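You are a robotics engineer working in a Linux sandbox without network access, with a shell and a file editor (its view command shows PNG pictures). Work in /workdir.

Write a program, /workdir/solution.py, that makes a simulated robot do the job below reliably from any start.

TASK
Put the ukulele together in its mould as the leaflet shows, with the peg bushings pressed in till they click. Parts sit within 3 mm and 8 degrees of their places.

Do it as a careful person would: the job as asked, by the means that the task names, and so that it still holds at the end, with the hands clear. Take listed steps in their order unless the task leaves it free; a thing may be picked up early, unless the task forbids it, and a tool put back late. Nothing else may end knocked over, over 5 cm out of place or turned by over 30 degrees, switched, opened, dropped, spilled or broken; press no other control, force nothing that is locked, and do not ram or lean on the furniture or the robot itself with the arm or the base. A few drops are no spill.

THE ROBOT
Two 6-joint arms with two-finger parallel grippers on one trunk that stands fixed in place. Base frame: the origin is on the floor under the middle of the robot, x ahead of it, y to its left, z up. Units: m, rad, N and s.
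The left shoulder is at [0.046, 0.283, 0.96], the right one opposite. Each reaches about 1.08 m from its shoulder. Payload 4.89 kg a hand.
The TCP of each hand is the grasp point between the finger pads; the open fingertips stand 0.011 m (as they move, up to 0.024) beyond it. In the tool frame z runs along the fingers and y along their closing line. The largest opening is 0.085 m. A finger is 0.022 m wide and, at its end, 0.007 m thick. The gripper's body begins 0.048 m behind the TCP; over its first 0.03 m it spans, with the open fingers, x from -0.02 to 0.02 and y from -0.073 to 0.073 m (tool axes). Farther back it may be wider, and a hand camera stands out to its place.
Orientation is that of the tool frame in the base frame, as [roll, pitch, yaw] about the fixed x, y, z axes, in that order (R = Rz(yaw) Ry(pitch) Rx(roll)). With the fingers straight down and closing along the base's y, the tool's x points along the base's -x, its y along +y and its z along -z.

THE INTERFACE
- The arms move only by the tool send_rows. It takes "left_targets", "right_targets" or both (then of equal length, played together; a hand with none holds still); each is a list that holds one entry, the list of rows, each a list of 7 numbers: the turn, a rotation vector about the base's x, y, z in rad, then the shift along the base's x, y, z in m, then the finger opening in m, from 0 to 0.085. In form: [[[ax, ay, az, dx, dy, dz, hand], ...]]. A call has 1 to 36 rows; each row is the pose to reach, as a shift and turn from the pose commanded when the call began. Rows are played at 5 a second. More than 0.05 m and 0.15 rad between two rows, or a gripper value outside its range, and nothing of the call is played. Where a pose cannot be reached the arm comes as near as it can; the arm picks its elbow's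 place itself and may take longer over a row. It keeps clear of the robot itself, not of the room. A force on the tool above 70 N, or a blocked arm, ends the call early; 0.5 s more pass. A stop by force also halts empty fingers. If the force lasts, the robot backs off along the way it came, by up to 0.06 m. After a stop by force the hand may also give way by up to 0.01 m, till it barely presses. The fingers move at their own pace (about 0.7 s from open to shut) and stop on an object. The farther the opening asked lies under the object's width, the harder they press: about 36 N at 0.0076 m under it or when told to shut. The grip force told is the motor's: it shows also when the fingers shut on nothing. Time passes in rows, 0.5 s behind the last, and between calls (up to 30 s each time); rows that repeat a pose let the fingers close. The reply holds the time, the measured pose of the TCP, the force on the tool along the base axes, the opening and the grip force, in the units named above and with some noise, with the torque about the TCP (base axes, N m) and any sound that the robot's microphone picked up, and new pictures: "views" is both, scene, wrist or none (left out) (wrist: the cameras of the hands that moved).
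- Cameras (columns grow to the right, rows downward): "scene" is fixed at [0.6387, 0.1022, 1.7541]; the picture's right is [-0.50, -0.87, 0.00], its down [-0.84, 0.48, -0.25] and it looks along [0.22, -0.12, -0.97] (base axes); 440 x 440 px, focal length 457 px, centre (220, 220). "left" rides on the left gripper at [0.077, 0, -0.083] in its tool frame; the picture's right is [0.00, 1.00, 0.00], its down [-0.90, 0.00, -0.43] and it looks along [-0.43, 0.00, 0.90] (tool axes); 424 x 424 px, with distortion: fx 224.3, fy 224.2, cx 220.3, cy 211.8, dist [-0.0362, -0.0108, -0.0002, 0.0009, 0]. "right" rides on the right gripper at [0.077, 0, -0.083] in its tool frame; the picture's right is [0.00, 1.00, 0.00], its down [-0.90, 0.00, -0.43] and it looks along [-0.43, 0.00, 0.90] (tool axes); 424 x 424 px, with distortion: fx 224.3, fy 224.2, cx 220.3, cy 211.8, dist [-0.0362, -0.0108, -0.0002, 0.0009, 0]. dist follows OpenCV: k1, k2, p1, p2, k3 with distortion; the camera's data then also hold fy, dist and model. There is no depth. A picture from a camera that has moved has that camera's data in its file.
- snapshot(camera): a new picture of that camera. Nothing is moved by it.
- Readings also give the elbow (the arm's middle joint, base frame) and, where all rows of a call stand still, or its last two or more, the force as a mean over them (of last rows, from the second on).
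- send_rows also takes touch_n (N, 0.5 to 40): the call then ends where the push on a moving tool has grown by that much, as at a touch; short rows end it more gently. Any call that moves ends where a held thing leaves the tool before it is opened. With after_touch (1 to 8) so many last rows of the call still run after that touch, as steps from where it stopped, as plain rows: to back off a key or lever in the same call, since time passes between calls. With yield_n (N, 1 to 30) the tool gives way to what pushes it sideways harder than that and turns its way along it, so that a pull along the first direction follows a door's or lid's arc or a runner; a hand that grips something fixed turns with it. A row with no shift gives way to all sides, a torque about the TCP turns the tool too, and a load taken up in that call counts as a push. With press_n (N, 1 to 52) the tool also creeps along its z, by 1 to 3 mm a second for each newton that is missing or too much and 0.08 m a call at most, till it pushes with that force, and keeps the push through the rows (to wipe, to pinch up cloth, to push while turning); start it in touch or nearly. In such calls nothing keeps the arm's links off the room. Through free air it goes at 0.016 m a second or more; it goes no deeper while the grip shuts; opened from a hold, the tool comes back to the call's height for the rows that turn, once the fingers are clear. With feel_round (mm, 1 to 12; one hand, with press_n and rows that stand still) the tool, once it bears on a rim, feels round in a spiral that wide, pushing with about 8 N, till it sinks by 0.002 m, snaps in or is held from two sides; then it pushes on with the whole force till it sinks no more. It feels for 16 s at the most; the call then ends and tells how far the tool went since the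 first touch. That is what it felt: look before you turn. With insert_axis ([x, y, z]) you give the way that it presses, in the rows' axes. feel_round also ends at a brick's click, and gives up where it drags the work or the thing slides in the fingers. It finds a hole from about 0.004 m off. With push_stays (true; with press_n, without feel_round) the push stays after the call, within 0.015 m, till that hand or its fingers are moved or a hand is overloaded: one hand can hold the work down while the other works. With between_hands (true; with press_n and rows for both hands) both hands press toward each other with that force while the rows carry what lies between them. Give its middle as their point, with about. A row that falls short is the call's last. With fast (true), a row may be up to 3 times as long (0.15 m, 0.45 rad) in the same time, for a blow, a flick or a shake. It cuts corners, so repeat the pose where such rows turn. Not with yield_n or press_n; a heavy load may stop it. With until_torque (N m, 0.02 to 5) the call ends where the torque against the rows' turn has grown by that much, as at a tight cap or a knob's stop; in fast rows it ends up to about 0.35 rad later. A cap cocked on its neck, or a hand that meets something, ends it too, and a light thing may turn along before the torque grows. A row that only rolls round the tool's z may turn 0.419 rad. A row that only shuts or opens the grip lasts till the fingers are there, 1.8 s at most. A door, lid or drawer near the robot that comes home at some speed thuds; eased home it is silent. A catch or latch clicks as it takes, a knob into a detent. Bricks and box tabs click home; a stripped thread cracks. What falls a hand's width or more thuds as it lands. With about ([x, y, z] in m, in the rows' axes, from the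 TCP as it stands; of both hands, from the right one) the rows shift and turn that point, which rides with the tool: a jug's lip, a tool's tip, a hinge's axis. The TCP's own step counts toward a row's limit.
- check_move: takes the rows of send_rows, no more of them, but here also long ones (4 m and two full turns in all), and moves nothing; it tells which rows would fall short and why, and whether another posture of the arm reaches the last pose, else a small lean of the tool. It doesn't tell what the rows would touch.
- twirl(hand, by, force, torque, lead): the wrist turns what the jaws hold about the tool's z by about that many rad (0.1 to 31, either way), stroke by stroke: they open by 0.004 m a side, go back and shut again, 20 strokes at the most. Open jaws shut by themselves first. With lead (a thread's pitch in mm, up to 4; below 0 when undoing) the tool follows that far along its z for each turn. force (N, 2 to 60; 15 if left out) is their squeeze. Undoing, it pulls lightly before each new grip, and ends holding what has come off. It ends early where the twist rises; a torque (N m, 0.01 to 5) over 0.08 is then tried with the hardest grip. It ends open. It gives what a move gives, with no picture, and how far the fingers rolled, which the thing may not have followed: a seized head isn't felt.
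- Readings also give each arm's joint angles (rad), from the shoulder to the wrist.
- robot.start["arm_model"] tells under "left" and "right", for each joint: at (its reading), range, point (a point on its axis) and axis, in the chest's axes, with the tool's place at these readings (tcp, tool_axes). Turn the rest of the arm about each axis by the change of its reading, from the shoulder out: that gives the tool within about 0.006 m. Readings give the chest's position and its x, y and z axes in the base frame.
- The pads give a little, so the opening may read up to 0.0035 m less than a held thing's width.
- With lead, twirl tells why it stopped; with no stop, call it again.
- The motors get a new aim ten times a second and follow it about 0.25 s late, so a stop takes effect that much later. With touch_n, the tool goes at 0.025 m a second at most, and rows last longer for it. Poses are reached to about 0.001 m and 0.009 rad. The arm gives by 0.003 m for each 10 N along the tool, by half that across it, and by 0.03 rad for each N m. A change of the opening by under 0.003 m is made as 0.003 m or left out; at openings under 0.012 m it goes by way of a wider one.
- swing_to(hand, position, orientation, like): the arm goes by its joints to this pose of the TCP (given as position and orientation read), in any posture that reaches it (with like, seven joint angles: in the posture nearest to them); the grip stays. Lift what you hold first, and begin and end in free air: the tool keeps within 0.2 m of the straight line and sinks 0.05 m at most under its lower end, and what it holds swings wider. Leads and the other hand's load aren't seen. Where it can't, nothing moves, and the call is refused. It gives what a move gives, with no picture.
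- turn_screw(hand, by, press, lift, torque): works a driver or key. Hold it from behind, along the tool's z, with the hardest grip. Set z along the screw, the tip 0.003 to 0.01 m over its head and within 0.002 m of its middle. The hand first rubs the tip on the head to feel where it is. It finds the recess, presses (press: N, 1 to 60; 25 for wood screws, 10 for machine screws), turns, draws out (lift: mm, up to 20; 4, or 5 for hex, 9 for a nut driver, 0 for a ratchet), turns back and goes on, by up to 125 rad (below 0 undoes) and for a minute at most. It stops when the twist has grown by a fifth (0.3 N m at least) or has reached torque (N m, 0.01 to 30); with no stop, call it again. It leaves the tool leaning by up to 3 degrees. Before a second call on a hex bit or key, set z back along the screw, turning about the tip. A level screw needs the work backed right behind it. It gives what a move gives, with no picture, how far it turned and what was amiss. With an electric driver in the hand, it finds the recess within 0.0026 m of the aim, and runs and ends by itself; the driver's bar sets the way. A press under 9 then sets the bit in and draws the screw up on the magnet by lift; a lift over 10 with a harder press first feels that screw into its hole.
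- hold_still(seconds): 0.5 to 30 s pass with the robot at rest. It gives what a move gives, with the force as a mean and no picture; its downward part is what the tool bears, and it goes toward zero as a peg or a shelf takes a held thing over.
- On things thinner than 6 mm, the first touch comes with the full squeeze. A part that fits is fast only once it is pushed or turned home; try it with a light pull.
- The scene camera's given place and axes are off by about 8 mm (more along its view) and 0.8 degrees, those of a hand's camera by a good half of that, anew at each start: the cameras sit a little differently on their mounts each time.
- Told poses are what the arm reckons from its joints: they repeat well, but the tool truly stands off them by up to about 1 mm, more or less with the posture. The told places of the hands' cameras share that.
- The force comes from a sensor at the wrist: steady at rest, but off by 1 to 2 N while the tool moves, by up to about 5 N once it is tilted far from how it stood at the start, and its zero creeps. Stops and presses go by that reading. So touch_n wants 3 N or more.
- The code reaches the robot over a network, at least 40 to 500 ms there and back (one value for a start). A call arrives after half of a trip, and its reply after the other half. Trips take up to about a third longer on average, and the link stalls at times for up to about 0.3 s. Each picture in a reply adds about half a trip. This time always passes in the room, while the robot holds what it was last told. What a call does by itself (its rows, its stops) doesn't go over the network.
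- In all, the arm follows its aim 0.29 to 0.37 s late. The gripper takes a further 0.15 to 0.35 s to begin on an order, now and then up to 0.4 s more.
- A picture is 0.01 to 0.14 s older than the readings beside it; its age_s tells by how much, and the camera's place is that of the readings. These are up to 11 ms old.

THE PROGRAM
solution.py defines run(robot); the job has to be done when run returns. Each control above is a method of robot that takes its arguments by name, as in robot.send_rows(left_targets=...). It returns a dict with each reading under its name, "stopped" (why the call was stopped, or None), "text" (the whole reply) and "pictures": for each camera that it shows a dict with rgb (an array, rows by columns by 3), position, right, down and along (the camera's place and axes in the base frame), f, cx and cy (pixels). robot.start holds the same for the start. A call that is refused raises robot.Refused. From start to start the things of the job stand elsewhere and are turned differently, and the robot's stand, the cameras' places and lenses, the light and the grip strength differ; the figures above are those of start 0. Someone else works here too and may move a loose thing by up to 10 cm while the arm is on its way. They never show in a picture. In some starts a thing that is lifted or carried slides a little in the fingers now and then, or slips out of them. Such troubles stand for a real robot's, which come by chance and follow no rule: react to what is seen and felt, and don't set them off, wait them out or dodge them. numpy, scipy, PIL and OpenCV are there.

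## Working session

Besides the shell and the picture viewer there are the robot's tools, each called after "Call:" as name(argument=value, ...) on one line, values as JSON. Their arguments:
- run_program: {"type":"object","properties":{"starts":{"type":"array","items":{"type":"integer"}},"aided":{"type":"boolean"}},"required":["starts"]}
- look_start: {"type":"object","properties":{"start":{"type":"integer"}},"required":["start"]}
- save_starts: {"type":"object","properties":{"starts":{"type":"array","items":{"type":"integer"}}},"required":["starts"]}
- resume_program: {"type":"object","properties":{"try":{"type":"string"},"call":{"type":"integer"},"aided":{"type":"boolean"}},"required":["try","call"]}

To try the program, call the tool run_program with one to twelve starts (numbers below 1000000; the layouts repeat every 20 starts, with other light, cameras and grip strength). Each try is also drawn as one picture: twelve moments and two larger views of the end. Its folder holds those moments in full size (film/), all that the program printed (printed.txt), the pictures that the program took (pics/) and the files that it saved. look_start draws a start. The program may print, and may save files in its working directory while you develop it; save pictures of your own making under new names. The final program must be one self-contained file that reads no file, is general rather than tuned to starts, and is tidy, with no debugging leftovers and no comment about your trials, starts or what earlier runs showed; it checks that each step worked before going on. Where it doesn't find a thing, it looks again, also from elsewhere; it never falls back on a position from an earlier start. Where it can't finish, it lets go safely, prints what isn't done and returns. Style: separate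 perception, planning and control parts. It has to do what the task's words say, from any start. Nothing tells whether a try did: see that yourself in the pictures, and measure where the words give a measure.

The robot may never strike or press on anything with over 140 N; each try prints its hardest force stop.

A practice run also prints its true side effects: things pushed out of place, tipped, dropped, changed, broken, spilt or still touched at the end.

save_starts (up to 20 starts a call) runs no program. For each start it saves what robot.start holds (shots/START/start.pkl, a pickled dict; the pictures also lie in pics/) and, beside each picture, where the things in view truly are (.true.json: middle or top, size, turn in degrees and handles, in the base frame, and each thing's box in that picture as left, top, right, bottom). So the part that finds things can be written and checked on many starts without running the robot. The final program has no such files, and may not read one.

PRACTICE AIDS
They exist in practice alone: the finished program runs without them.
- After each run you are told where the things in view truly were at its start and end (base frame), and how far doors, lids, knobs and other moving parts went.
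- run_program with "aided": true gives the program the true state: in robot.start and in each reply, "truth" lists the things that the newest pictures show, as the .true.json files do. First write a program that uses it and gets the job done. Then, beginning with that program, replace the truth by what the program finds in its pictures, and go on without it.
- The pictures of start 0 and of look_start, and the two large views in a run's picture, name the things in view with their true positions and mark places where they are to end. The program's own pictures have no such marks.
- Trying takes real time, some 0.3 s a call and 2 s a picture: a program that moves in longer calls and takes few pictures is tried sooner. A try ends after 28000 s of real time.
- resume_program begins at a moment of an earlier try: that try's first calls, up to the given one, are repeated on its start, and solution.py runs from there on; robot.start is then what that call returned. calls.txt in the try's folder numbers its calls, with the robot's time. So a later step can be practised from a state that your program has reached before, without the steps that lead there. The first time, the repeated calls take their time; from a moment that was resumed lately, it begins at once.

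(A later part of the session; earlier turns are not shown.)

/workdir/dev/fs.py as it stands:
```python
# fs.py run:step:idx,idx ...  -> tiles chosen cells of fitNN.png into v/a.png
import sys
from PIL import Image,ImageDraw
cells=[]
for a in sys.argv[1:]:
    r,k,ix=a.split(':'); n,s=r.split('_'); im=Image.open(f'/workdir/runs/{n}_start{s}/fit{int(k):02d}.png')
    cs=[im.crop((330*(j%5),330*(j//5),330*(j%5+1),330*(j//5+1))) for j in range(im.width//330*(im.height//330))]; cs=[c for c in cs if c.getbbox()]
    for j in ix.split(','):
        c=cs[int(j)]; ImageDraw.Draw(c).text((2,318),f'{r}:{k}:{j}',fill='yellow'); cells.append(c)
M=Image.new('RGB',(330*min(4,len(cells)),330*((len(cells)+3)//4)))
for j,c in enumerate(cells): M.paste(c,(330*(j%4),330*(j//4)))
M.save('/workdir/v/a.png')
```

Call:
run_program(starts=[123], aided=true)

```text
start 123: the program ran to its end; ended at 2292 s after 971 calls; force stops 0; side effects: none; picture: runs/038_start123/film.png
truly, at the start (base frame, m): short brace middle [1.012, 0.14, 0.746], turned 1.0 degrees; long brace middle [1.062, 0.135, 0.754], turned 4.0 degrees; soundboard middle [0.757, 0.241, 0.756], turned -90.0 degrees; ukulele neck middle [0.885, 0.194, 0.768], turned -90.0 degrees; fretboard middle [0.699, -0.13, 0.754], turned -97.0 degrees; bridge middle [0.685, 0.058, 0.744], turned -15.0 degrees; tuning peg middle [0.813, 0.055, 0.769], turned -90.0 degrees; tuning peg middle [0.813, 0.013, 0.769], turned -90.0 degrees; bridge pin middle [0.777, 0.026, 0.759], turned -90.0 degrees; tuning peg middle [0.813, -0.029, 0.769], turned -90.0 degrees; bridge pin middle [0.777, -0.008, 0.759], turned -90.0 degrees; tuning peg middle [0.813, -0.071, 0.769], turned -90.0 degrees; bridge pin middle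 [0.777, -0.042, 0.759], turned -90.0 degrees; string nut middle [0.777, -0.115, 0.756], turned 0.0 degrees; saddle middle [0.777, -0.2, 0.756], turned 0.0 degrees; peg bushing middle [0.812, -0.11, 0.759], turned -96.0 degrees
truly, at the end (base frame, m): soundboard middle [0.961, -0.125, 0.808], turned -89.0 degrees; ukulele neck middle [0.96, 0.133, 0.783], turned -90.0 degrees; fretboard middle [0.711, -0.131, 0.754], turned -111.0 degrees; bridge middle [0.962, -0.163, 0.811], turned -89.0 degrees; tuning peg middle [0.975, 0.257, 0.791], turned -90.0 degrees; tuning peg middle [0.945, 0.257, 0.791], turned -89.0 degrees; tuning peg middle [0.945, 0.22, 0.791], turned -90.0 degrees; tuning peg middle [0.975, 0.22, 0.791], turned -89.0 degrees; string nut middle [0.959, 0.189, 0.811], turned 90.0 degrees; saddle middle [0.962, -0.157, 0.816], turned 91.0 degrees; peg bushing middle [0.975, 0.256, 0.804], turned -134.0 degrees; peg bushing middle [0.945, 0.256, 0.804], turned -59.0 degrees; peg bushing middle [0.975, 0.219, 0.804], turned -73.0 degrees; peg bushing middle [0.811, -0.221, 0.76], turned -171.0 degrees; dome knob middle [0.697, 0.414, 0.749], turned -90.0 degrees; orange plug middle [0.715, -0.398, 0.746], turned 90.0 degrees
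long brace: the part slipped out of the fingers
peg bushing: the part slipped out of the fingers
peg bushing: the peg bushing does not go in
peg bushing: the peg bushing does not go in
peg bushing: the peg bushing does not go in
peg bushing: the peg bushing does not go in
TROUBLE 8 the peg bushing could not be put in
peg bushing: the bushing did not click
peg bushing: the peg bushing does not go in
peg bushing: the part slipped out of the fingers
peg bushing: the peg bushing does not go in
peg bushing: the peg bushing does not go in
TROUBLE 9 the peg bushing could not be put in
peg bushing: the bushing did not click
TROUBLE 10 no peg bushing is to be found
TROUBLE 11 no peg bushing is to be found
fretboard: the part slipped out of the fingers
fretboard: the fretboard has moved
fretboard: the fretboard has moved
fretboard: the fretboard has moved
fretboard: the fretboard has moved
TROUBLE 12 the fretboard could not be put in
```

```bash
cd /workdir/dev; sed -E 's/ +/ /g; s/up\[[^]]*\]//' ../runs/038_start123/trace.txt | cut -c1-170 | awk '/STEP 3/{exit} {print}'
```

```text
missing []
STEP 0 short brace call 21 t 35.5
 relocate [ 0.07 0.02 -0.12 -2.06 -0.66 0.08] m0.86 a0.84 n293
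 shove short brace [1011.6 140.7 745.3] yaw1.5  lean29 az0 [ 1.12 114.46 -0.08] call 27
 feel 3.0 asked -12.0 went [ 0.1 0.1 -12.5] False F [ 0. -1.8 0.6] w 0.0
 look_for [1012.81 254.77 745.27] ['short brace [1008.3 252. 745.4] yaw2.0 ']
 relocate [-0.06 -0.21 -0.25 -2.01 5.28 -2.14] m0.89 a0.83 n272
 ferry short brace [1008.3 251.7 745.1] yaw1.9  lean41 az-80 roll7 call 40
 feel 3.0 asked -15.9 went [ 2. -0.2 -15.2] False F [-1.5 0. 0.8] w 0.012
 fingers 0.0 7.2 F [-1. -0.6 2.2]
 feel 2.5 asked -18.0 went [ -0.1 -0.2 -12.2] True F [-1.5 -1. 1.3] w 0.0067
 fingers 22.0 22.1 F [-1.3 -1.1 0.5]
 look_for [989.28 328.48 745.58] ['short brace [989. 328.6 745.4] yaw23.3 ']
 plan left short brace [989. 328.6 745.4] yaw23.3  | A [0 0] w7 lean30 az-67 | A [0 0] w7 lean30 az0 call 51
 relocate [-0.06 -0.4 -0.12 1.31 0.15 0.47] m0.80 a0.95 n299
 feel 4 asked -13.3 went [ 0.1 -0.2 -12.7] False F [-0.7 -1.3 0.6] w 0.0161
 fingers 0.0 6.7 F [-1. -1.4 0.7]
 measure_held [-0.21 0.01 -0.1 0.18 -6.74 2.68] m1.00 a1.00 n127
 sight moved [-0.08 0.15 -0.22] [0.02 0.33 0.1 ] ('truth', [0.4, -0.3, 0.4], 0, 0)
 measure_host [ 0.03 -0.26 -0.12 -0.13 -0.26 0.12] m1.00 a1.00 n103
 settle 0 [ 0.22 -0.28 0.64 0.2 -0.1 0.1 ]
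 feel 3.0 asked -5.1 went [ 0. 0. -5.] False F [-0.1 -2.2 0.5] w 0.0067
 feel 3.0 asked -5.0 went [-0.7 -0.1 -5.6] False F [-0.1 -2.7 0.7] w 0.0067
 fingers 12.7 12.7 F [ 0.1 -1.8 0.5]
 measure_host [-0.27 -0.07 -0.24 0.18 0.75 0.13] m1.00 a1.00 n118
 measure_seated [ 0.5 0.12 -0.52 0.71 0.11 -1.04] m0.99 a1.00 n154
STEP 1 long brace call 70 t 185.9
 relocate [ 0.39 -0.13 -0.06 -0.71 2.3 -1.42] m0.90 a0.90 n344
 ferry long brace [1062. 135. 753.2] yaw3.9  lean32 az-47 roll21 call 74
 feel 3.0 asked -14.9 went [ 5.5 -0.3 -15.6] False F [-0.8 -1.5 0.2] w 0.0127
 fingers 0.0 6.7 F [-0.6 -1.2 0.3]
 feel 2.5 asked -18.0 went [ 0.3 -0.1 -12.5] True F [-0.6 -1.3 0.8] w 0.0067
 fingers 22.0 22.1 F [-1.1 -1.2 0. ]
 look_for [996.42 311.48 746.45] ['long brace [995.9 311.6 745.2] yaw23.8 ']
 plan right long brace [995.9 311.6 745.2] yaw23.8  | A [ 0 60] w7 lean46 az-66 | A [ 0 -10] w7 lean34 az0 call 85
 relocate [ 0.16 -0.35 -0.24 -1.78 -0.1 -0.62] m0.85 a0.90 n329
 feel 4 asked -14.1 went [ -0.3 0.3 -13.7] False F [-1.4 -1.5 0.6] w 0.0161
 fingers 0.0 6.7 F [-1.2 -1.6 0.8]
 ! stopped in row 8 (left hand): the held thing left the tool; the commanded pose is now the measured one
PRINT long brace: the part slipped out of the fingers
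 fingers 0.0 0.0 F [-1.5 -1. 0.4]
 fingers 12.0 12.0 F [-1.5 -0.8 0.3]
 look_for [986.84 295.24 832.74] ['long brace [992.5 320.4 745.3] yaw21.5 ']
 plan right long brace [992.5 320.4 745.3] yaw21.5  | A [ 0 60] w7 lean46 az-69 | A [ 0 -10] w7 lean34 az0 call 100
 relocate [ 0.35 -0.46 -0.37 -4.03 0.8 -0.49] m0.85 a0.92 n330
 feel 4 asked -14.1 went [ 0.2 0. -13.9] False F [-1.6 -1.4 0.3] w 0.0161
 fingers 0.0 6.7 F [-1.5 -1.4 0.2]
 measure_held [-0.8 -0.06 -0.07 0.15 -6.34 0.3 ] m1.00 a1.00 n238
 sight moved [-0. -0.67 -0.73] [ 0.32 -0.07 0.03] ('truth', [0.5, 0.5, 1.8], 0, 0)
 fingers 0.0 7.2 F [-2. -0.8 1. ]
 fingers 20.0 19.900000000000002 F [-1.5 0.3 -0.1]
 measure_held [-1.39 0.09 0.1 -0.1 4.27 0.92] m0.98 a1.00 n196
 sight moved [ 2.48 -0.1 0.72] [ 0.08 -0.33 0.03] ('truth', [-0.3, -0.7, 0.7], 0, 1)
 measure_host [ 0.02 -0.13 0.27 0.39 0.5 -1.8 ] m0.95 a0.97 n121
 settle 4 [-0.17 -0.34 0.22 -0.16 -0.35 0.46]
 feel 3.0 asked -5.1 went [-0.1 0.1 -5.8] False F [-0.9 0.6 0.7] w 0.0067
 feel 3.0 asked -5.0 went [ 0. 0.6 -3.4] False F [-5.2 0.5 1.7] w 0.0067
 fingers 12.7 12.7 F [-0.5 0.4 0. ]
 measure_host [ 0.03 -0.34 -0.19 -0.54 -0.01 -1.31] m0.95 a0.98 n168
 measure_seated [-0.02 -0.74 0.03 -0.52 -0.02 -1.59] m0.98 a0.99 n179
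STEP 2 soundboard call 130 t 313.2
 plan left soundboard [756.7 241.3 752.9] yaw-89.9  | A [34. 24.] w67 lean38 az-26 | A [34. 24.] w67 lean38 az-26 call 130
 relocate [ 0.29 0.13 -0.12 0.27 -1.17 0.12] m1.00 a1.00 n357
 feel 4 asked -11.3 went [ -0.1 -0.1 -10.9] False F [ 0. -1.8 0.2] w 0.0796
 fingers 0.0 67.6 F [-0.4 -1.9 0.1]
 measure_held [-0.54 0.11 -0.04 -1.23 -2.77 -2.11] m0.94 a0.92 n82
 sight moved [ 0.05 -0.28 -0.41] [ 0.14 -0.03 -0.19] ('truth', [0.5, 0.4, 3.2], 0, 0)
 measure_host [ 0.13 -0.2 0. 0.03 -0.49 -0.18] m0.91 a0.85 n58
 settle 1 [-0.16 -0.18 -0.24 0.32 -0.18 0.31]
 feel 4 asked -13.7 went [ 0.3 0.5 -12.5] False F [ 1.2 -0.8 1.9] w 0.0676
 lower True [-0.32 0.11 -0.57]
 fingers 73.6 74.0 F [-0.7 -2.2 -0.1]
 measure_host [0. 0. 0. 0. 0. 0.] m0.00 a0.00 n0
 measure_seated [-0.52 -0.43 -0.56 -0.13 0.18 0.49] m0.99 a0.98 n249
```

View /workdir/runs/038_start123/film.png

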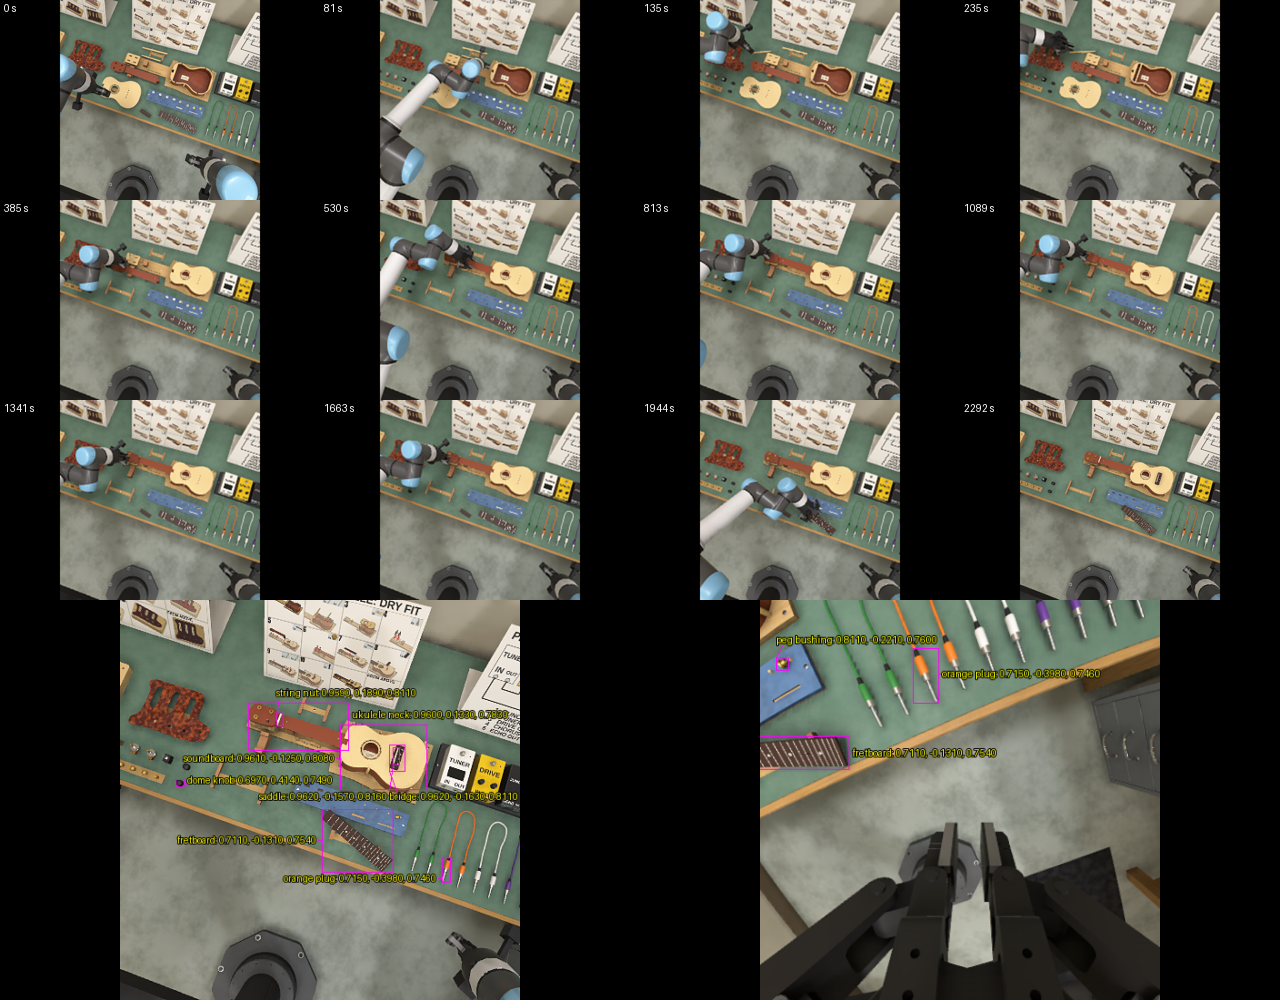

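```bash
cd /workdir/dev; sed -E 's/ +/ /g; s/up\[[^]]*\]//' ../runs/038_start123/trace.txt | cut -c1-150 | awk '/STEP 3/{p=1} /STEP 8/{exit} p{print}' | grep -vE 'fingers|relocate'
```

```text
STEP 3 tuning peg call 147 t 346.8
 plan left tuning peg [812.7 55.1 769.8] yaw-90.0  | A [0 0] w13 lean26 az-45 | A [0 0] w13 lean26 az-45 call 147
 feel 4 asked -17.5 went [ 0.2 0.2 -16.8] False F [-0.2 -1.4 0.8] w 0.0223
 settle 0 [ 0.37 -0.13 0.31]
 measure_held [-0.35 0.05 0.01 -1.32 -2.79 -0. ] m0.71 a0.70 n21
 measure_held [-0.33 0. 0.13 -0.74 -7.33 -0. ] m0.67 a0.70 n21
 measure_held [ 1.33 -0.09 0.35 0.69 -24.29 0.01] m0.67 a0.62 n21
 measure_held [ 0.13 -0.05 -0.12 -0.03 -9.12 0. ] m0.64 a0.71 n22
 measure_held [ 0.1 0.09 0.34 0.68 6.84 -0. ] m0.67 a0.67 n21
 measure_held [ 0.92 -0.12 0.49 0.78 -17.68 0.01] m0.52 a0.55 n21
 measure_held [-0.23 -0.15 -0.07 0.68 28.28 -0.01] m0.38 a0.58 n21
 sight moved [ 0.05 -0.61 -0.13] [ 0.25 -0.04 -0.06] ('truth', [0.7, -0.0, 0.0], 0, 0)
 measure_host [-0.05 0.17 -0.39 -0.03 0.2 0.6 ] m1.00 a1.00 n95
 settle 1 [-0.21 -0.04 0.81 -0.14 -0.04 0.84]
 feel 4 asked -14.1 went [ 0.2 -0.2 -13.2] False F [-0.6 -1.6 3.4] w 0.0124
 lower True [0.24 0.02 0.23]
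 measure_host [-0.17 0.13 -0.11 -0.08 -0.05 2.16] m1.00 a1.00 n77
 measure_seated [ 0.29 -0.19 0.21 0.75 0.19 0. ] m1.00 a1.00 n56
STEP 4 tuning peg call 160 t 370.1
 plan left tuning peg [812.8 13.4 769.7] yaw-90.0  | A [0 0] w13 lean26 az-30 | A [0 0] w13 lean26 az-30 call 160
 feel 4 asked -14.9 went [ 0.3 0.1 -15.2] False F [-0.8 -1.4 0.9] w 0.0223
 settle 0 [ 0.15 -0.08 -0.68]
 measure_held [-0.35 0.2 0.02 -1.48 1.94 0. ] m0.53 a0.58 n19
 measure_held [-0.44 0.14 0.14 -1.28 10.32 0.01] m0.67 a0.58 n21
 measure_held [-0.63 0.04 -0.18 -0.27 15.87 0. ] m0.48 a0.61 n21
 measure_held [ 0. 0.04 0.09 0.41 4.74 -0. ] m0.52 a0.64 n21
 measure_held [ 0.09 -0.04 -0.24 0.38 -4.18 -0. ] m0.57 a0.86 n21
 measure_held [-0.01 -0.06 0.33 0.85 -4.24 -0. ] m0.52 a0.42 n21
 measure_held [-0.17 0.04 -0.12 -0.74 -6.89 -0. ] m0.52 a0.54 n21
 sight moved [-0.38 0.19 -6.35] [-1.39 -2.46 -0.07] ('truth', [0.8, -0.2, 5.5], 0, 3)
 measure_host [-0.17 0.16 -0.16 -0.19 -0.1 0.5 ] m1.00 a1.00 n98
 settle 0 [-0.11 -0.07 -0.22 -0.17 -0.07 -0.2 ]
 feel 4 asked -14.1 went [ 0.1 0.1 -14.1] False F [-0.8 -2. 0.2] w 0.0127
 lower True [-0.03 -0.04 -1.71]
 measure_host [-0.22 0.15 -0.25 -0.26 -0.19 0.43] m1.00 a1.00 n83
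 measure_seated [-0.02 -0.02 0.17 -1.04 1.07 0. ] m0.95 a1.00 n58
STEP 5 tuning peg call 172 t 393.8
 plan left tuning peg [812.8 -70.7 769.7] yaw-90.0  | A [0 0] w13 lean22 az-75 | A [0 0] w13 lean22 az-75 call 172
 feel 4 asked -15.1 went [ 0.2 -0.3 -15.6] False F [-0.7 -0.9 0. ] w 0.0223
 settle 3 [ 0.38 -0.31 0.1 ]
 measure_held [-0.29 0.02 -0.01 -2.87 -7.69 -0.01] m0.57 a0.57 n21
 measure_held [ 0.46 -0.13 -0.19 0.74 -14.81 0. ] m0.67 a0.63 n21
 measure_held [ 0.05 -0.03 0. -2.4 -1.15 -0. ] m0.57 a0.63 n21
 measure_held [-0.81 -0.06 0.26 -0.11 -6.21 0. ] m0.62 a0.63 n21
 measure_held [-0.69 -0.21 0.55 3.01 34.07 -0.05] m0.71 a0.63 n21
 measure_held [-0.25 -0.37 0.35 3.06 5.2 -0.01] m0.62 a0.82 n21
 measure_held [ 0.84 -0.16 -0.46 1.84 -27.9 0.02] m0.62 a0.73 n21
 sight moved [-0.33 1.19 -5.56] [5.4 1.54 0.05] ('truth', [0.3, -1.9, 5.2], 0, 6)
 measure_host [-0.13 0.09 -0.01 -0.03 0.18 0.31] m1.00 a1.00 n66
 settle 7 [ 0.09 0.12 -0.03 0.08 0.12 -0.04]
 feel 4 asked -14.1 went [ 0.2 0. -7.6] True F [-0.6 -0.6 0.8] w 0.0124
 push (8.0, 8) went [ 0. 0.2 -0.2] F [-2.4 -0.4 6.8] 
 ! the left tool went since the first touch: [-0.0001, -0.0001, 0.0]
 round (1,) went [-0.1 -0.1 0. ] F [-2.9 0.6 7.3] dt 17.0
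 push (8.0, 5) went [ 0. -0.2 0. ] F [-3.4 0.8 9.1] 
 push (1, 9) went [ 0.3 -1.1 0. ] F [-1.4 -0.7 0.4] 
 lower False [1.23 0.65 4.77]
 measure_held [-0.03 0.29 0.02 -2.96 4.27 -0.01] m0.52 a0.54 n21
 measure_held [-0.93 0.07 -0.01 -0.02 16.7 0. ] m0.62 a0.67 n21
 measure_held [-0.7 0.07 0.42 0.88 32.93 -0. ] m0.57 a0.67 n21
 measure_held [-0.48 0.22 0.09 -1.94 9.94 0. ] m0.48 a0.42 n21
 measure_held [-0.74 0.1 -0.23 0.18 -3.06 0. ] m0.67 a0.88 n21
 measure_held [ 0.04 0.12 -0.17 -0.75 -13.96 -0.01] m0.52 a0.45 n21
 measure_held [ 0.7 0.04 -0.17 -0.57 -14.86 -0.01] m0.52 a0.61 n21
 sight moved [-0.43 0.05 -3.01] [-8.48 -2.31 -0.06] ('truth', [0.1, -0.7, 9.0], 5, 9)
 measure_host [-0.17 0.17 0. 0.03 0.15 0.13] m1.00 a1.00 n57
 settle 4 [-0.01 -0.29 -0.44 0.1 -0.29 -0.4 ]
 feel 4 asked -14.1 went [ 0.2 0.5 -10.3] True F [-1.1 0. 0.6] w 0.0124
 push (8.0, 8) went [ 0. 0.7 -10.8] F [1.2 0.4 7.7] 
 push (1, 9) went [-0.1 -0.1 0.4] F [-1. 2.6 1.4] 
 lower True [-0.99 0.09 -8.51]
 measure_host [-0.39 0.23 0.03 -0.01 0.45 0.43] m1.00 a1.00 n42
 measure_seated [-0.19 -0.24 -0.04 -0.17 0.45 0. ] m0.82 a0.82 n55
STEP 6 tuning peg call 208 t 470.8
 plan left tuning peg [812.9 -28.6 769.6] yaw-90.0  | A [0 0] w13 lean22 az-30 | A [0 0] w13 lean22 az-30 call 208
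 feel 4 asked -16.2 went [ -0.1 0.2 -16.5] False F [-0.2 -1.7 0.7] w 0.0223
 settle 0 [0.11 0.15 0.21]
 measure_held [-0.37 0.2 -0.01 -1.44 -3.12 -0. ] m0.63 a0.65 n19
 measure_held [-0.34 0.19 -0.03 -1.34 -5.92 -0. ] m0.63 a0.65 n19
 measure_held [ 0.15 0.11 0.31 -0.43 8.79 0. ] m0.76 a0.79 n21
 measure_held [ -0.1 -0.04 -0.12 0.79 -12.41 0. ] m0.62 a0.82 n21
 measure_held [ 1.3 0.11 0.17 1.16 -26.67 0.01] m0.67 a0.76 n21
 measure_held [-1.22 -0.03 0.19 0.57 23.86 0. ] m0.67 a0.85 n21
 measure_held [-1.03 0.03 -0.06 0.23 32.43 0.01] m0.48 a0.64 n21
 sight moved [-0.96 0.33 -6.09] [-0.67 -1.22 -0.04] ('truth', [1.4, -0.4, 6.0], 0, 1)
 measure_host [-0.03 -0.12 -0.18 -0.14 -0.11 0.44] m0.98 a1.00 n56
 settle 6 [ 0.09 -0.09 -0.28 0.1 -0.09 -0.2 ]
 feel 4 asked -14.1 went [ 0. 0. -14.] False F [-0.3 -1.2 0.1] w 0.0127
 lower True [ 0.09 0.1 -1.64]
 measure_host [-0.02 0.02 -0.12 -0.08 -0.13 -0.47] m0.95 a0.98 n43
 measure_seated [ 0.03 -0.03 0.14 -0.37 0.94 0. ] m0.97 a0.98 n58
STEP 7 neck call 226 t 503.3
 plan left neck [884.6 194.7 767.3] yaw-89.9  | A [-115 0] w39 lean38 az-90 | A [-115 0] w39 lean38 az-90 call 226
 feel 4 asked 0.1 went [0. 0. 0.] False F [-2. -0.5 0. ] w 0.0536
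 measure_held [-0.57 -0.11 -0.36 1.61 -2.44 -0.46] m0.99 a1.00 n114
 sight moved [-0.46 -0.59 -0.53] [ 0.08 -0.01 0. ] ('truth', [0.8, -0.7, 1.1], 0, 0)
 measure_host [-0. -0.18 -0.21 -0.04 0.02 -0.45] m1.00 a1.00 n20
 settle 0 [-0.14 0.19 0.26]
 feel 3 asked -12.6 went [ 0.2 -0.3 -12.1] False F [-1.1 -0.9 -1.1] w 0.04
 feel 3 asked -13.0 went [ -0.1 -0.7 -13.8] False F [-1.5 -0.8 0. ] w 0.04
 feel 4 asked -30.5 went [ -0.1 -0.6 -29.2] False F [-2.1 -0.7 2.7] w 0.04
 lower True [-0.31 -0.12 -0.5 ]
 measure_host [-0. -0.12 -0.05 0.08 0.12 -0.32] m1.00 a1.00 n96
 measure_seated [-0.2 -0.27 0.21 0.01 -1.92 -0.9 ] m0.88 a0.93 n234
```

```bash
cd /workdir/dev; sed -E 's/ +/ /g; s/up\[[^]]*\]//' ../runs/038_start123/trace.txt | cut -c1-150 | awk '/STEP 8/{p=1} /STEP 9/{exit} p{print}' | head -75
```

```text
STEP 8 peg bushing call 243 t 536.8
 plan left peg bushing [ 812.3 -109.2 758.8] yaw-0.2  | A [0 0] w12 lean26 az-60 | A [0 0] w12 lean26 az-30 call 243
 relocate [-0.29 -0.39 0.1 0. -0. 0. ] m1.00 a1.00 n44
 feel 4 asked -9.9 went [-0.1 0.1 -9.7] False F [-0.7 -1. 0.9] w 0.0192
 fingers 0.0 12.4 F [-0.9 -1.3 1.1]
 measure_held [ 0.01 0.02 -0.03 0.2 -1.64 0.06] m1.00 a1.00 n28
 sight moved [-0.16 -0.06 -0.12] [ 0.04 -0.04 -0.09] ('truth', [0.3, 0.0, 0.4], 3, 0)
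 measure_host [-0.47 0.22 -0.42 0.16 1.55 0.81] m0.88 a0.89 n119
 settle 1 [-0.02 -0.04 -0.25]
 feel 3 asked -14.1 went [ 0. -0.2 -13.7] False F [-0.4 -1.6 0. ] w 0.0124
 lower True [-0.14 -0.21 8.15]
 fingers 18.4 18.4 F [-0.5 -1.6 0.3]
 fingers 7.5 6.7 F [ 0.1 -1.6 -0.3]
 feel 3.0 asked -16.0 went [-0.1 -0.3 -7.9] True F [-0.5 -1.7 1.8] w 0.0072
 ! the left tool went since the first touch: [0.0016, 0.0019, 0.0]
 round (2,) went [ 1.8 2.1 -0.3] F [-3.4 -0.6 8.7] dt 17.4
 push (34, 9) went [ 0.3 -0.1 -0.9] F [-8.5 0.1 36.2] 
 ! stopped in row 9 (left hand): the held thing left the tool; the commanded pose is now the measured one
PRINT peg bushing: the part slipped out of the fingers
 fingers 13.6 13.700000000000001 F [ 0. -1.5 -0.3]
 look_for [974.54 257.37 801.28] ['peg bushing [ 804.4 -156.3 758.7] yaw-0.2 ', 'peg bushing [ 804.1 -194.8 758.7] yaw-0.5 up[-0. 0. 1.]', 'peg bushin
 plan left peg bushing [ 804.4 -156.3 758.7] yaw-0.2  | A [0 0] w12 lean34 az-45 | A [0 0] w12 lean34 az-30 call 278
 relocate [ 0.27 -0.42 0.11 0.01 0.02 0. ] m0.98 a0.98 n45
 feel 4 asked -9.9 went [ 0.2 -0.1 -9.6] False F [-1.1 -1.5 0.6] w 0.0187
 fingers 0.0 12.4 F [-1. -1.5 0.8]
 measure_held [-0.17 -0.04 0.08 -0.08 1.25 0.06] m1.00 a1.00 n28
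 sight moved [ 0.05 -0.16 0.18] [ 0.03 -0.13 -0.02] ('truth', [-0.3, -0.0, 0.4], 3, 0)
 measure_host [ 0.18 0.87 0.02 0.03 0.93 -4.58] m0.94 a0.94 n124
 settle 2 [0.16 0.21 0.12]
 feel 3 asked -14.1 went [ 0. -0.2 -10.8] True F [-0.9 -2. 1.3] w 0.0124
 push (8.0, 8) went [ 0.2 -0.1 -0.4] F [-0.4 -2.3 8.5] 
 ! the left tool went since the first touch: [-0.0004, -0.0002, 0.0]
 round (1,) went [-0.4 -0.1 0. ] F [ 0. -1.7 8.4] dt 17.1
 push (8.0, 5) went [ 0.2 -0.1 0. ] F [-0.8 -1.9 8. ] 
 push (1, 9) went [-0.4 0. 0.3] F [-0.6 -1.6 2.3] 
 lower False [-0.26 -0.22 11.33]
 measure_held [ 0.01 -0. 0.08 -0.09 1.13 0.05] m1.00 a1.00 n28
 sight moved [ 0.25 0.03 -0.38] [ 0.06 -0.17 0.05] ('truth', [0.2, -0.1, 0.2], 3, 0)
 measure_host [ 0.05 0.51 -0.17 -0.05 1.11 1.58] m0.87 a0.82 n125
 settle 1 [ 0.12 -0.24 0.31]
 feel 3 asked -14.1 went [ 0. -0.1 -10.5] True F [-0.2 -1.7 1.8] w 0.0124
 push (8.0, 8) went [ 0.9 0. -0.7] F [-0.4 -1.8 7.3] 
 ! the left tool went since the first touch: [-0.0018, -0.0006, 0.0001]
 round (2,) went [-1.9 -0.5 0. ] F [ 2.1 -0.5 9.4] dt 16.9
 push (8.0, 5) went [ 0.2 -0.3 0. ] F [0.4 0. 8.3] 
 push (1, 9) went [-1.2 -0.6 1. ] F [-0.4 -1.9 0.8] 
 lower False [-2.32 -1.07 12.19]
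 measure_held [-0.02 -0. 0.08 -0.06 1.03 0.06] m1.00 a1.00 n28
 sight moved [ 0.01 -0.01 -0.26] [ 0.03 -0.14 0.03] ('truth', [-0.1, 0.1, 0.3], 3, 1)
 measure_host [ 0.25 -0.9 -0.6 0.1 2.22 6.65] m0.90 a0.82 n131
 settle 5 [ 0.45 0.04 -0.11]
 feel 3 asked -14.1 went [-0.1 -0.1 -9.6] True F [-0.8 -1.9 1.6] w 0.0124
 push (8.0, 8) went [-0.1 -0.2 -0.3] F [ 0.8 -1.6 7.1] 
 ! the left tool went since the first touch: [0.0011, 0.0018, 0.0001]
 round (3,) went [1.1 1.9 0.1] F [-1.2 -5.1 7.6] dt 17.0
 push (8.0, 5) went [-0.4 0. -0.1] F [-0.7 -5.6 8.1] 
 push (1, 9) went [0.1 0.9 0.5] F [-1.3 -3. 1.6] 
 lower False [ 1.72 2.34 12.57]
PRINT peg bushing: the peg bushing does not go in
 fingers 0.0 12.4 F [-1.1 -2.2 0.7]
 feel 3.0 asked -17.0 went [ 0.2 -0.6 -15.4] True F [-1.3 -1.2 1.9] w 0.0124
 fingers 18.4 18.4 F [-1.6 -1.3 1.1]
 look_for [ 804.69 -154.99 759.14] ['peg bushing [ 804.1 -194.8 758.7] yaw-0.5 ', 'peg bushing [ 812.5 -230.8 758.6] yaw-0.5 up[-0. -0. 1.]', 'peg bus
 plan left peg bushing [ 804.1 -194.8 758.7] yaw-0.5  | A [0 0] w12 lean26 az14 | A [0 0] w12 lean26 az-30 call 333
 relocate [ 0.15 -0.65 0.11 0. 0. 0. ] m1.00 a1.00 n44
 feel 4 asked -10.0 went [ 0.1 -0.2 -9.8] False F [ 0.3 -1.5 0.2] w 0.0184
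 fingers 0.0 12.7 F [ 0.2 -1.4 0.2]
 measure_held [-0.02 -0.03 -0.06 -0.03 -1.82 0.1 ] m1.00 a1.00 n28
 sight moved [-0.06 -0.15 -0.08] [ 0.12 -0. -0. ] ('truth', [19.6, -10.1, -19.7], 0, 0)
 measure_host [-2.16 -0.01 -0.02 -0.14 0.67 4.08] m0.74 a0.69 n100
 settle 7 [ 0.28 -0.11 -0.21]
 feel 3 asked -14.1 went [ -0.1 -0.3 -10.3] True F [-1.1 -2.7 1.6] w 0.0127
 push (8.0, 8) went [ 0. -0.2 -0.4] F [-1. -2.9 7.4] 
 ! the left tool went since the first touch: [-0.0002, -0.0003, -0.0001]
 round (1,) went [-0.2 -0.3 -0.1] F [-0.7 -2.5 8.5] dt 16.9
```

```bash
cd /workdir/dev; sed -E 's/ +/ /g; s/up\[[^]]*\]//' ../runs/038_start123/trace.txt | cut -c1-150 | awk '/STEP 9/{p=1} /STEP 12/{exit} p{print}' | grep -vE 'measure_held|sight|relocate|settle|since the first' | grep -B14 -A3 -E 'push \(34' | head -80; grep -n "push (34" ../runs/02[0-4]*/trace.txt | cut -c1-150; grep -n "push (3" ../runs/02[0-4]*/printed.txt | cut -c1-150
```

```text
STEP 9 peg bushing call 487 t 1191.8
 plan left peg bushing [ 804.3 -154.8 758.8] yaw-0.5  | A [0 0] w12 lean26 az-46 | A [0 0] w12 lean26 az-30 call 487
 feel 4 asked -9.9 went [ 0.2 -0.1 -9.8] False F [-0.7 -1.4 0.4] w 0.0187
 fingers 0.0 12.4 F [-0.8 -1.6 0.6]
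 measure_host [-2.09 0.37 -0.58 -0.23 2.03 0.05] m0.89 a0.91 n162
 feel 3 asked -14.1 went [ 0.1 -0.2 -14. ] False F [-1. -2.2 0.2] w 0.0124
 lower True [-0.01 -0.23 8.2 ]
 fingers 18.4 18.4 F [-1.1 -2.1 0. ]
 fingers 7.5 6.7 F [-0.7 -1.5 -0.7]
 feel 3.0 asked -16.0 went [-0.2 -0.1 -8.3] True F [-1. -2.2 1.1] w 0.0072
 round (2,) went [-0.5 -0.8 -0.1] F [ 0. -0.7 7.3] dt 17.4
 push (34, 9) went [ 0.3 0. -0.9] F [-1.8 -0.9 33.9] 
 push (1, 9) went [-1.8 -0.5 1.6] F [-0.2 -1.1 1.2] 
 fingers 14.0 14.4 F [-0.9 -2. 0.3]
PRINT peg bushing: the bushing did not click
--
 measure_host [-1.92 0.88 -0.69 0.17 1.16 0. ] m0.90 a0.94 n135
 feel 3 asked -14.1 went [ 0.1 0. -2. ] True F [-0.8 -1.7 1. ] w 0.0127
 push (8.0, 8) went [ 0.7 -0.2 -0.1] F [-0.8 -1.9 7.6] 
 round (1,) went [-0.4 0.5 -0.1] F [-0.8 -1.9 7.9] dt 17.0
 push (8.0, 5) went [ 0.5 -0.2 0. ] F [-0.5 -1.9 7.7] 
 push (1, 9) went [-0.9 -0.3 0. ] F [-0.9 -1.7 0.5] 
 lower False [-0.2 -0.27 20.09]
 measure_host [-1.17 0.62 -0.66 0.29 0.99 -0.22] m0.93 a0.96 n134
 feel 3 asked -14.1 went [ 0.2 -0.3 -13.8] False F [-0.9 -2.2 0. ] w 0.0124
 lower True [ 0.31 -0.36 8.83]
 fingers 18.4 18.4 F [-1.1 -2. 0.1]
 fingers 7.5 6.7 F [-1.1 -2.2 -0.4]
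 feel 3.0 asked -16.0 went [ 0.2 -0.3 -7.9] True F [-1.2 -2.4 1.1] w 0.0067
 round (2,) went [-0.7 -0.7 -0.4] F [0.2 0. 7.7] dt 17.4
 push (34, 9) went [ 0.6 -0.2 -0.7] F [-3.2 1.2 32.9] 
 push (1, 9) went [-2.3 -0.8 1.4] F [-0.6 -1.2 0.9] 
 fingers 14.0 14.4 F [-1.2 -2.1 -0.2]
PRINT peg bushing: the bushing did not click
../runs/020_start37/trace.txt:28:   push (34, 9) went [ 2.5  1.1 -3.9] F [-4.6  1.1 33.5] snap
../runs/020_start37/trace.txt:46:   push (34, 9) went [ 0.4  0.5 -2.6] F [-7.5  1.9 34.4] snap
../runs/021_start37/trace.txt:16:   push (34, 9) went [ 1.6  0.6 -2.7] F [-0.6  2.9 33.3] snap
../runs/021_start37/trace.txt:34:   push (34, 9) went [-0.3  0.4 -1.9] F [-7.5  2.4 35. ] snap
```

```bash
cd /workdir; python dev/fs.py 038_123:8:0,1,2,-1 038_123:7:-1,-2 038_123:3:1,2 038_123:4:1,5 038_123:6:1,-1; ls runs/038_start123/pics | wc -l; cat dev/sh.py; cat dev/tk.py
```

```text
422
import sys,glob
from PIL import Image,ImageDraw
import numpy as np
run=sys.argv[1]; fs=sorted(glob.glob(f'/workdir/runs/{run}/pics/*.png')); fs=eval('fs['+sys.argv[2]+']') if ':' in sys.argv[2] else [fs[int(i)] for i in sys.argv[2].split(',')]
crop=eval(sys.argv[3]) if len(sys.argv)>3 else (0,0,424,424); S=int(sys.argv[4]) if len(sys.argv)>4 else 330; n=1320//S; H=S*(crop[3]-crop[1])//(crop[2]-crop[0])
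M=Image.new('RGB',(S*min(n,len(fs)),H*((len(fs)+n-1)//n)))
for k,f in enumerate(fs):
    im=Image.open(f).convert('RGB').crop(crop).resize((S,H),Image.BICUBIC); im=Image.fromarray((255*(np.array(im)/255)**.8).astype(np.uint8)); ImageDraw.Draw(im).text((2,2),f.split('/')[-1][:-4],fill='yellow'); M.paste(im,(S*(k%n),H*(k//n)))
M.save('/workdir/v/a.png')
# dev toolkit
import sys,os,pickle,glob
for f in sorted(glob.glob('/workdir/dev/src/*.py')): exec(compile(open(f).read(),f,'exec'))
from PIL import Image,ImageDraw
np.set_printoptions(suppress=True,linewidth=200,precision=2)
def told(pic):
    u,_,v=np.linalg.svd(np.array([pic['right'],pic['down'],pic['along']]).T); return Pose(pic['position'],u@v)
def overlay(pic,items,scale=4,pad=15,size=None,gamma=.8):
    """items: (shape, placed in camera frame)"""
    A=[]
    for shape,placed in items:
        e=shape(placed.inv.p); e=e.only(pic.shows(pic.pixels(placed(e.point))))
        if len(e.point)==0: continue
        at,n=pic.normals(e,placed); off,w=pic.find_edges(at,n,e.tint,1.5); A.append((at,(abs(off)<.8)&(w>.2)))
    at=np.concatenate([a for a,_ in A]) if A else np.array([[0,0],[423,423.]]); ok=np.concatenate([a for _,a in A]) if A else np.zeros(2,bool)
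    lo=np.maximum(at.min(0)-pad,0).astype(int); hi=np.minimum(at.max(0)+pad,pic.rgb.shape[0]).astype(int)
    if size: scale=size/(hi-lo).max()
    im=Image.fromarray((255*(pic.rgb/255)**gamma).astype(np.uint8)).crop((*lo,*hi)); im=im.resize((int(im.width*scale),int(im.height*scale)),Image.BICUBIC); d=ImageDraw.Draw(im)
    for p,o in zip((at-lo+.5)*scale,ok): d.ellipse([p[0]-1,p[1]-1,p[0]+1,p[1]+1],fill=(0,255,255) if o else (255,0,255))
    return im
def tile(ims,out,W=1320,names=None):
    x=y=h=0; pos=[]
    for i in ims:
        if x+i.width>W and x>0: x=0;y+=h;h=0
        pos.append((x,y)); x+=i.width; h=max(h,i.height)
    M=Image.new('RGB',(W,y+h))
    for k,(i,p) in enumerate(zip(ims,pos)):
        M.paste(i,p)
        if names: ImageDraw.Draw(M).text((p[0]+2,p[1]+2),str(names[k]),fill=(255,255,0))
    M.save(f'/workdir/v/{out}.png')
def survey():
    G=pickle.load(open('/workdir/dev/g2.pkl','rb')); P={}
    for s,fn in {'0':'004_start0','21':'010_start21','0b':'005_start0'}.items():
        for e in pickle.load(open(f'/workdir/runs/{fn}/log.pkl','rb')):
            m=CAMERA_MOUNT.nudged(G['mounts'][s.rstrip('b'),e['hand']]); t=told(e['pic'])@CAMERA_MOUNT.inv; n=(s,e['name'])
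            if n in G['cams']: t=Pose(*G['cams'][n])@m.inv
            P[s+e['name']]=Picture(e['pic'],t@m,t,e['w'])
    return P,{k:Pose(*v) for k,v in G['poses'].items()}
def zoom(p,point,mm=30,size=330,gamma=.7,marks=()):
    c=p.project(np.array(point,float)); r=mm*MM*p.focal[0]/p.camera.inv(np.array(point,float))[2]; s=size/(2*r)
    M=np.array([[s,0,size/2-s*c[0]],[0,s,size/2-s*c[1]]]); o=cv2.warpAffine(p.rgb,M,(size,size),flags=cv2.INTER_CUBIC)
    im=Image.fromarray((255*(np.clip(o,0,255)/255)**gamma).astype(np.uint8)); d=ImageDraw.Draw(im)
    for shape,pose in marks:
        e=shape(pose.inv(p.camera.p))
        if len(e.point):
            for u in p.project(pose(e.point))@M[:,:2].T+M[:,2]: d.ellipse([u[0]-.8,u[1]-.8,u[0]+.8,u[1]+.8],fill='cyan')
    return im
def orthoview(p,pose,z,u0,u1,v0,v1,res=.1,step=5,gamma=.6,plane='xy'):
    U,V=np.meshgrid(np.arange(u0,u1,res),np.arange(v0,v1,res)); P=pose(np.stack([U,V,0*U+z] if plane=='xy' else [U,0*U+z,-V] if plane=='xz' else [0*U+z,U,-V],-1)*MM)
    o=cv2.remap(p.rgb,p.project(P).astype(np.float32),None,cv2.INTER_CUBIC)
    im=Image.fromarray((255*(np.clip(o,0,255)/255)**gamma).astype(np.uint8)); d=ImageDraw.Draw(im)
    for u in range(-300,300,step):
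        d.text(((u-u0)/res-8,14),str(u),fill='yellow'); d.text((0,(u-v0)/res-5),str(u),fill='yellow')
        for v in range(-100,100,step):
            x,y=(u-u0)/res,(v-v0)/res; d.line([x-2,y,x+2,y],fill='cyan'); d.line([x,y-2,x,y+2],fill='cyan')
    return im
def dimfit(make,D,inst,sig={},psig=(1,1,.1,1,1,1),spans=(3,2,1.5,1.5),hide=True):
    """inst: [(pose,[pictures])]; fits dims and poses by nearest model point"""
    keys=list(D); n=len(keys); v=np.zeros(n+6*len(inst)); s=np.r_[[sig.get(k,2.) for k in keys],np.tile(psig,len(inst))]
    dd=lambda v:{k:D[k]+v[i] for i,k in enumerate(keys)}; po=lambda v,i:inst[i][0].nudged(v[n+6*i:n+6*i+6]*MM)
    def model(S,v,i,p):
        pl=p.camera.inv@po(v,i); e=S(pl.inv.p); return e,*p.normals(e,pl)
    for span in spans:
        S=make(type('g',(),dd(v))); obs=[]
        for i,(_,ps) in enumerate(inst):
            for p in ps:
                if hide: p.clear[:]=1; p.hide(p.tool,hand_pieces(p.opening))
                e,at,nm=model(S,v,i,p); ok=p.shows(at)
                if ok.any(): off,w=p.find_edges(at[ok],nm[ok],e.tint[ok],span); obs.append((i,p,at[ok],nm[ok],off,w))
        def res(v,only=None):
            S=make(type('g',(),dd(v))); out=[]
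            for i,p,at,nm,off,w in obs:
                if only is not None and i!=only: out.append(0*off); continue
                e,a2,n2=model(S,v,i,p); j=(((at[:,None]-a2)**2).sum(2)+20*(1-nm@n2.T)).argmin(1); out.append(np.sum((a2[j]-at)*unit(n2[j]+nm),1))
            return np.concatenate(out)
        J=np.array([np.clip(res(v+np.eye(len(v))[k]*.1,None if k<n else (k-n)//6)/.1,-4,4) for k in range(len(v))]).T; R=np.concatenate([o[4] for o in obs]); W=np.concatenate([o[5] for o in obs]); dv=0*v
        for j in range(6):
            r=R-J@dv; t=W/(1+(r/((1 if j<2 else .35)*span))**2)**2/.4**2; H=J.T@(J*t[:,None])+np.diag(s**-2.); dv=np.linalg.solve(H,J.T@(t*R)-v/s**2)
        v+=dv
    sd=np.sqrt(np.diag(np.linalg.inv(H))); print(' '.join(f'{k}={x:.2f}({e:.2f})' for (k,x),e in zip(dd(v).items(),sd)),'match',np.mean((abs(r)<.8)&(W>.2)).round(2))
    return make(type('g',(),dd(v))),[po(v,i) for i in range(len(inst))]
def loadrun(name):
    return pickle.load(open(f'/workdir/runs/{name}/log.pkl','rb'))
def surveyset(name):
    """calibrated survey pictures of a run (cached)"""
    start,log=loadrun(name); P={'left':[],'right':[]}; w={s:start[s+'_gripper_width'] for s in P}
    for m,kw,r in log:
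        if m=='snapshot':
            s=kw['camera']; tm=Arm(type('r',(),dict(start=start)),s).told_mount; d=r['pictures'][s]; P[s].append(Picture(d,None,told_pose(d)@tm.inv,w[s]))
    fn=f'/workdir/runs/{name}/cal.pkl'
    if not os.path.exists(fn):
        d=start['pictures']['scene']; mould=find_mould(Picture(d,told_pose(d)))[0]; C={}
        for s in P:
            m,mould,fit=calibrate(P[s][:5],mould); C[s]=(m.p,m.R,mould.p,mould.R); print(name,s,fit.values[:6]*1e3,fit.match)
        pickle.dump(C,open(fn,'wb'))
    C=pickle.load(open(fn,'rb')); mould=Pose(*C['left'][2:])
    for s in P:
        for p in P[s]: p.tool=p.tool.shifted(mould.p-C[s][2]); p.aim(Pose(*C[s][:2]))
    return P['left']+P['right'],mould
```

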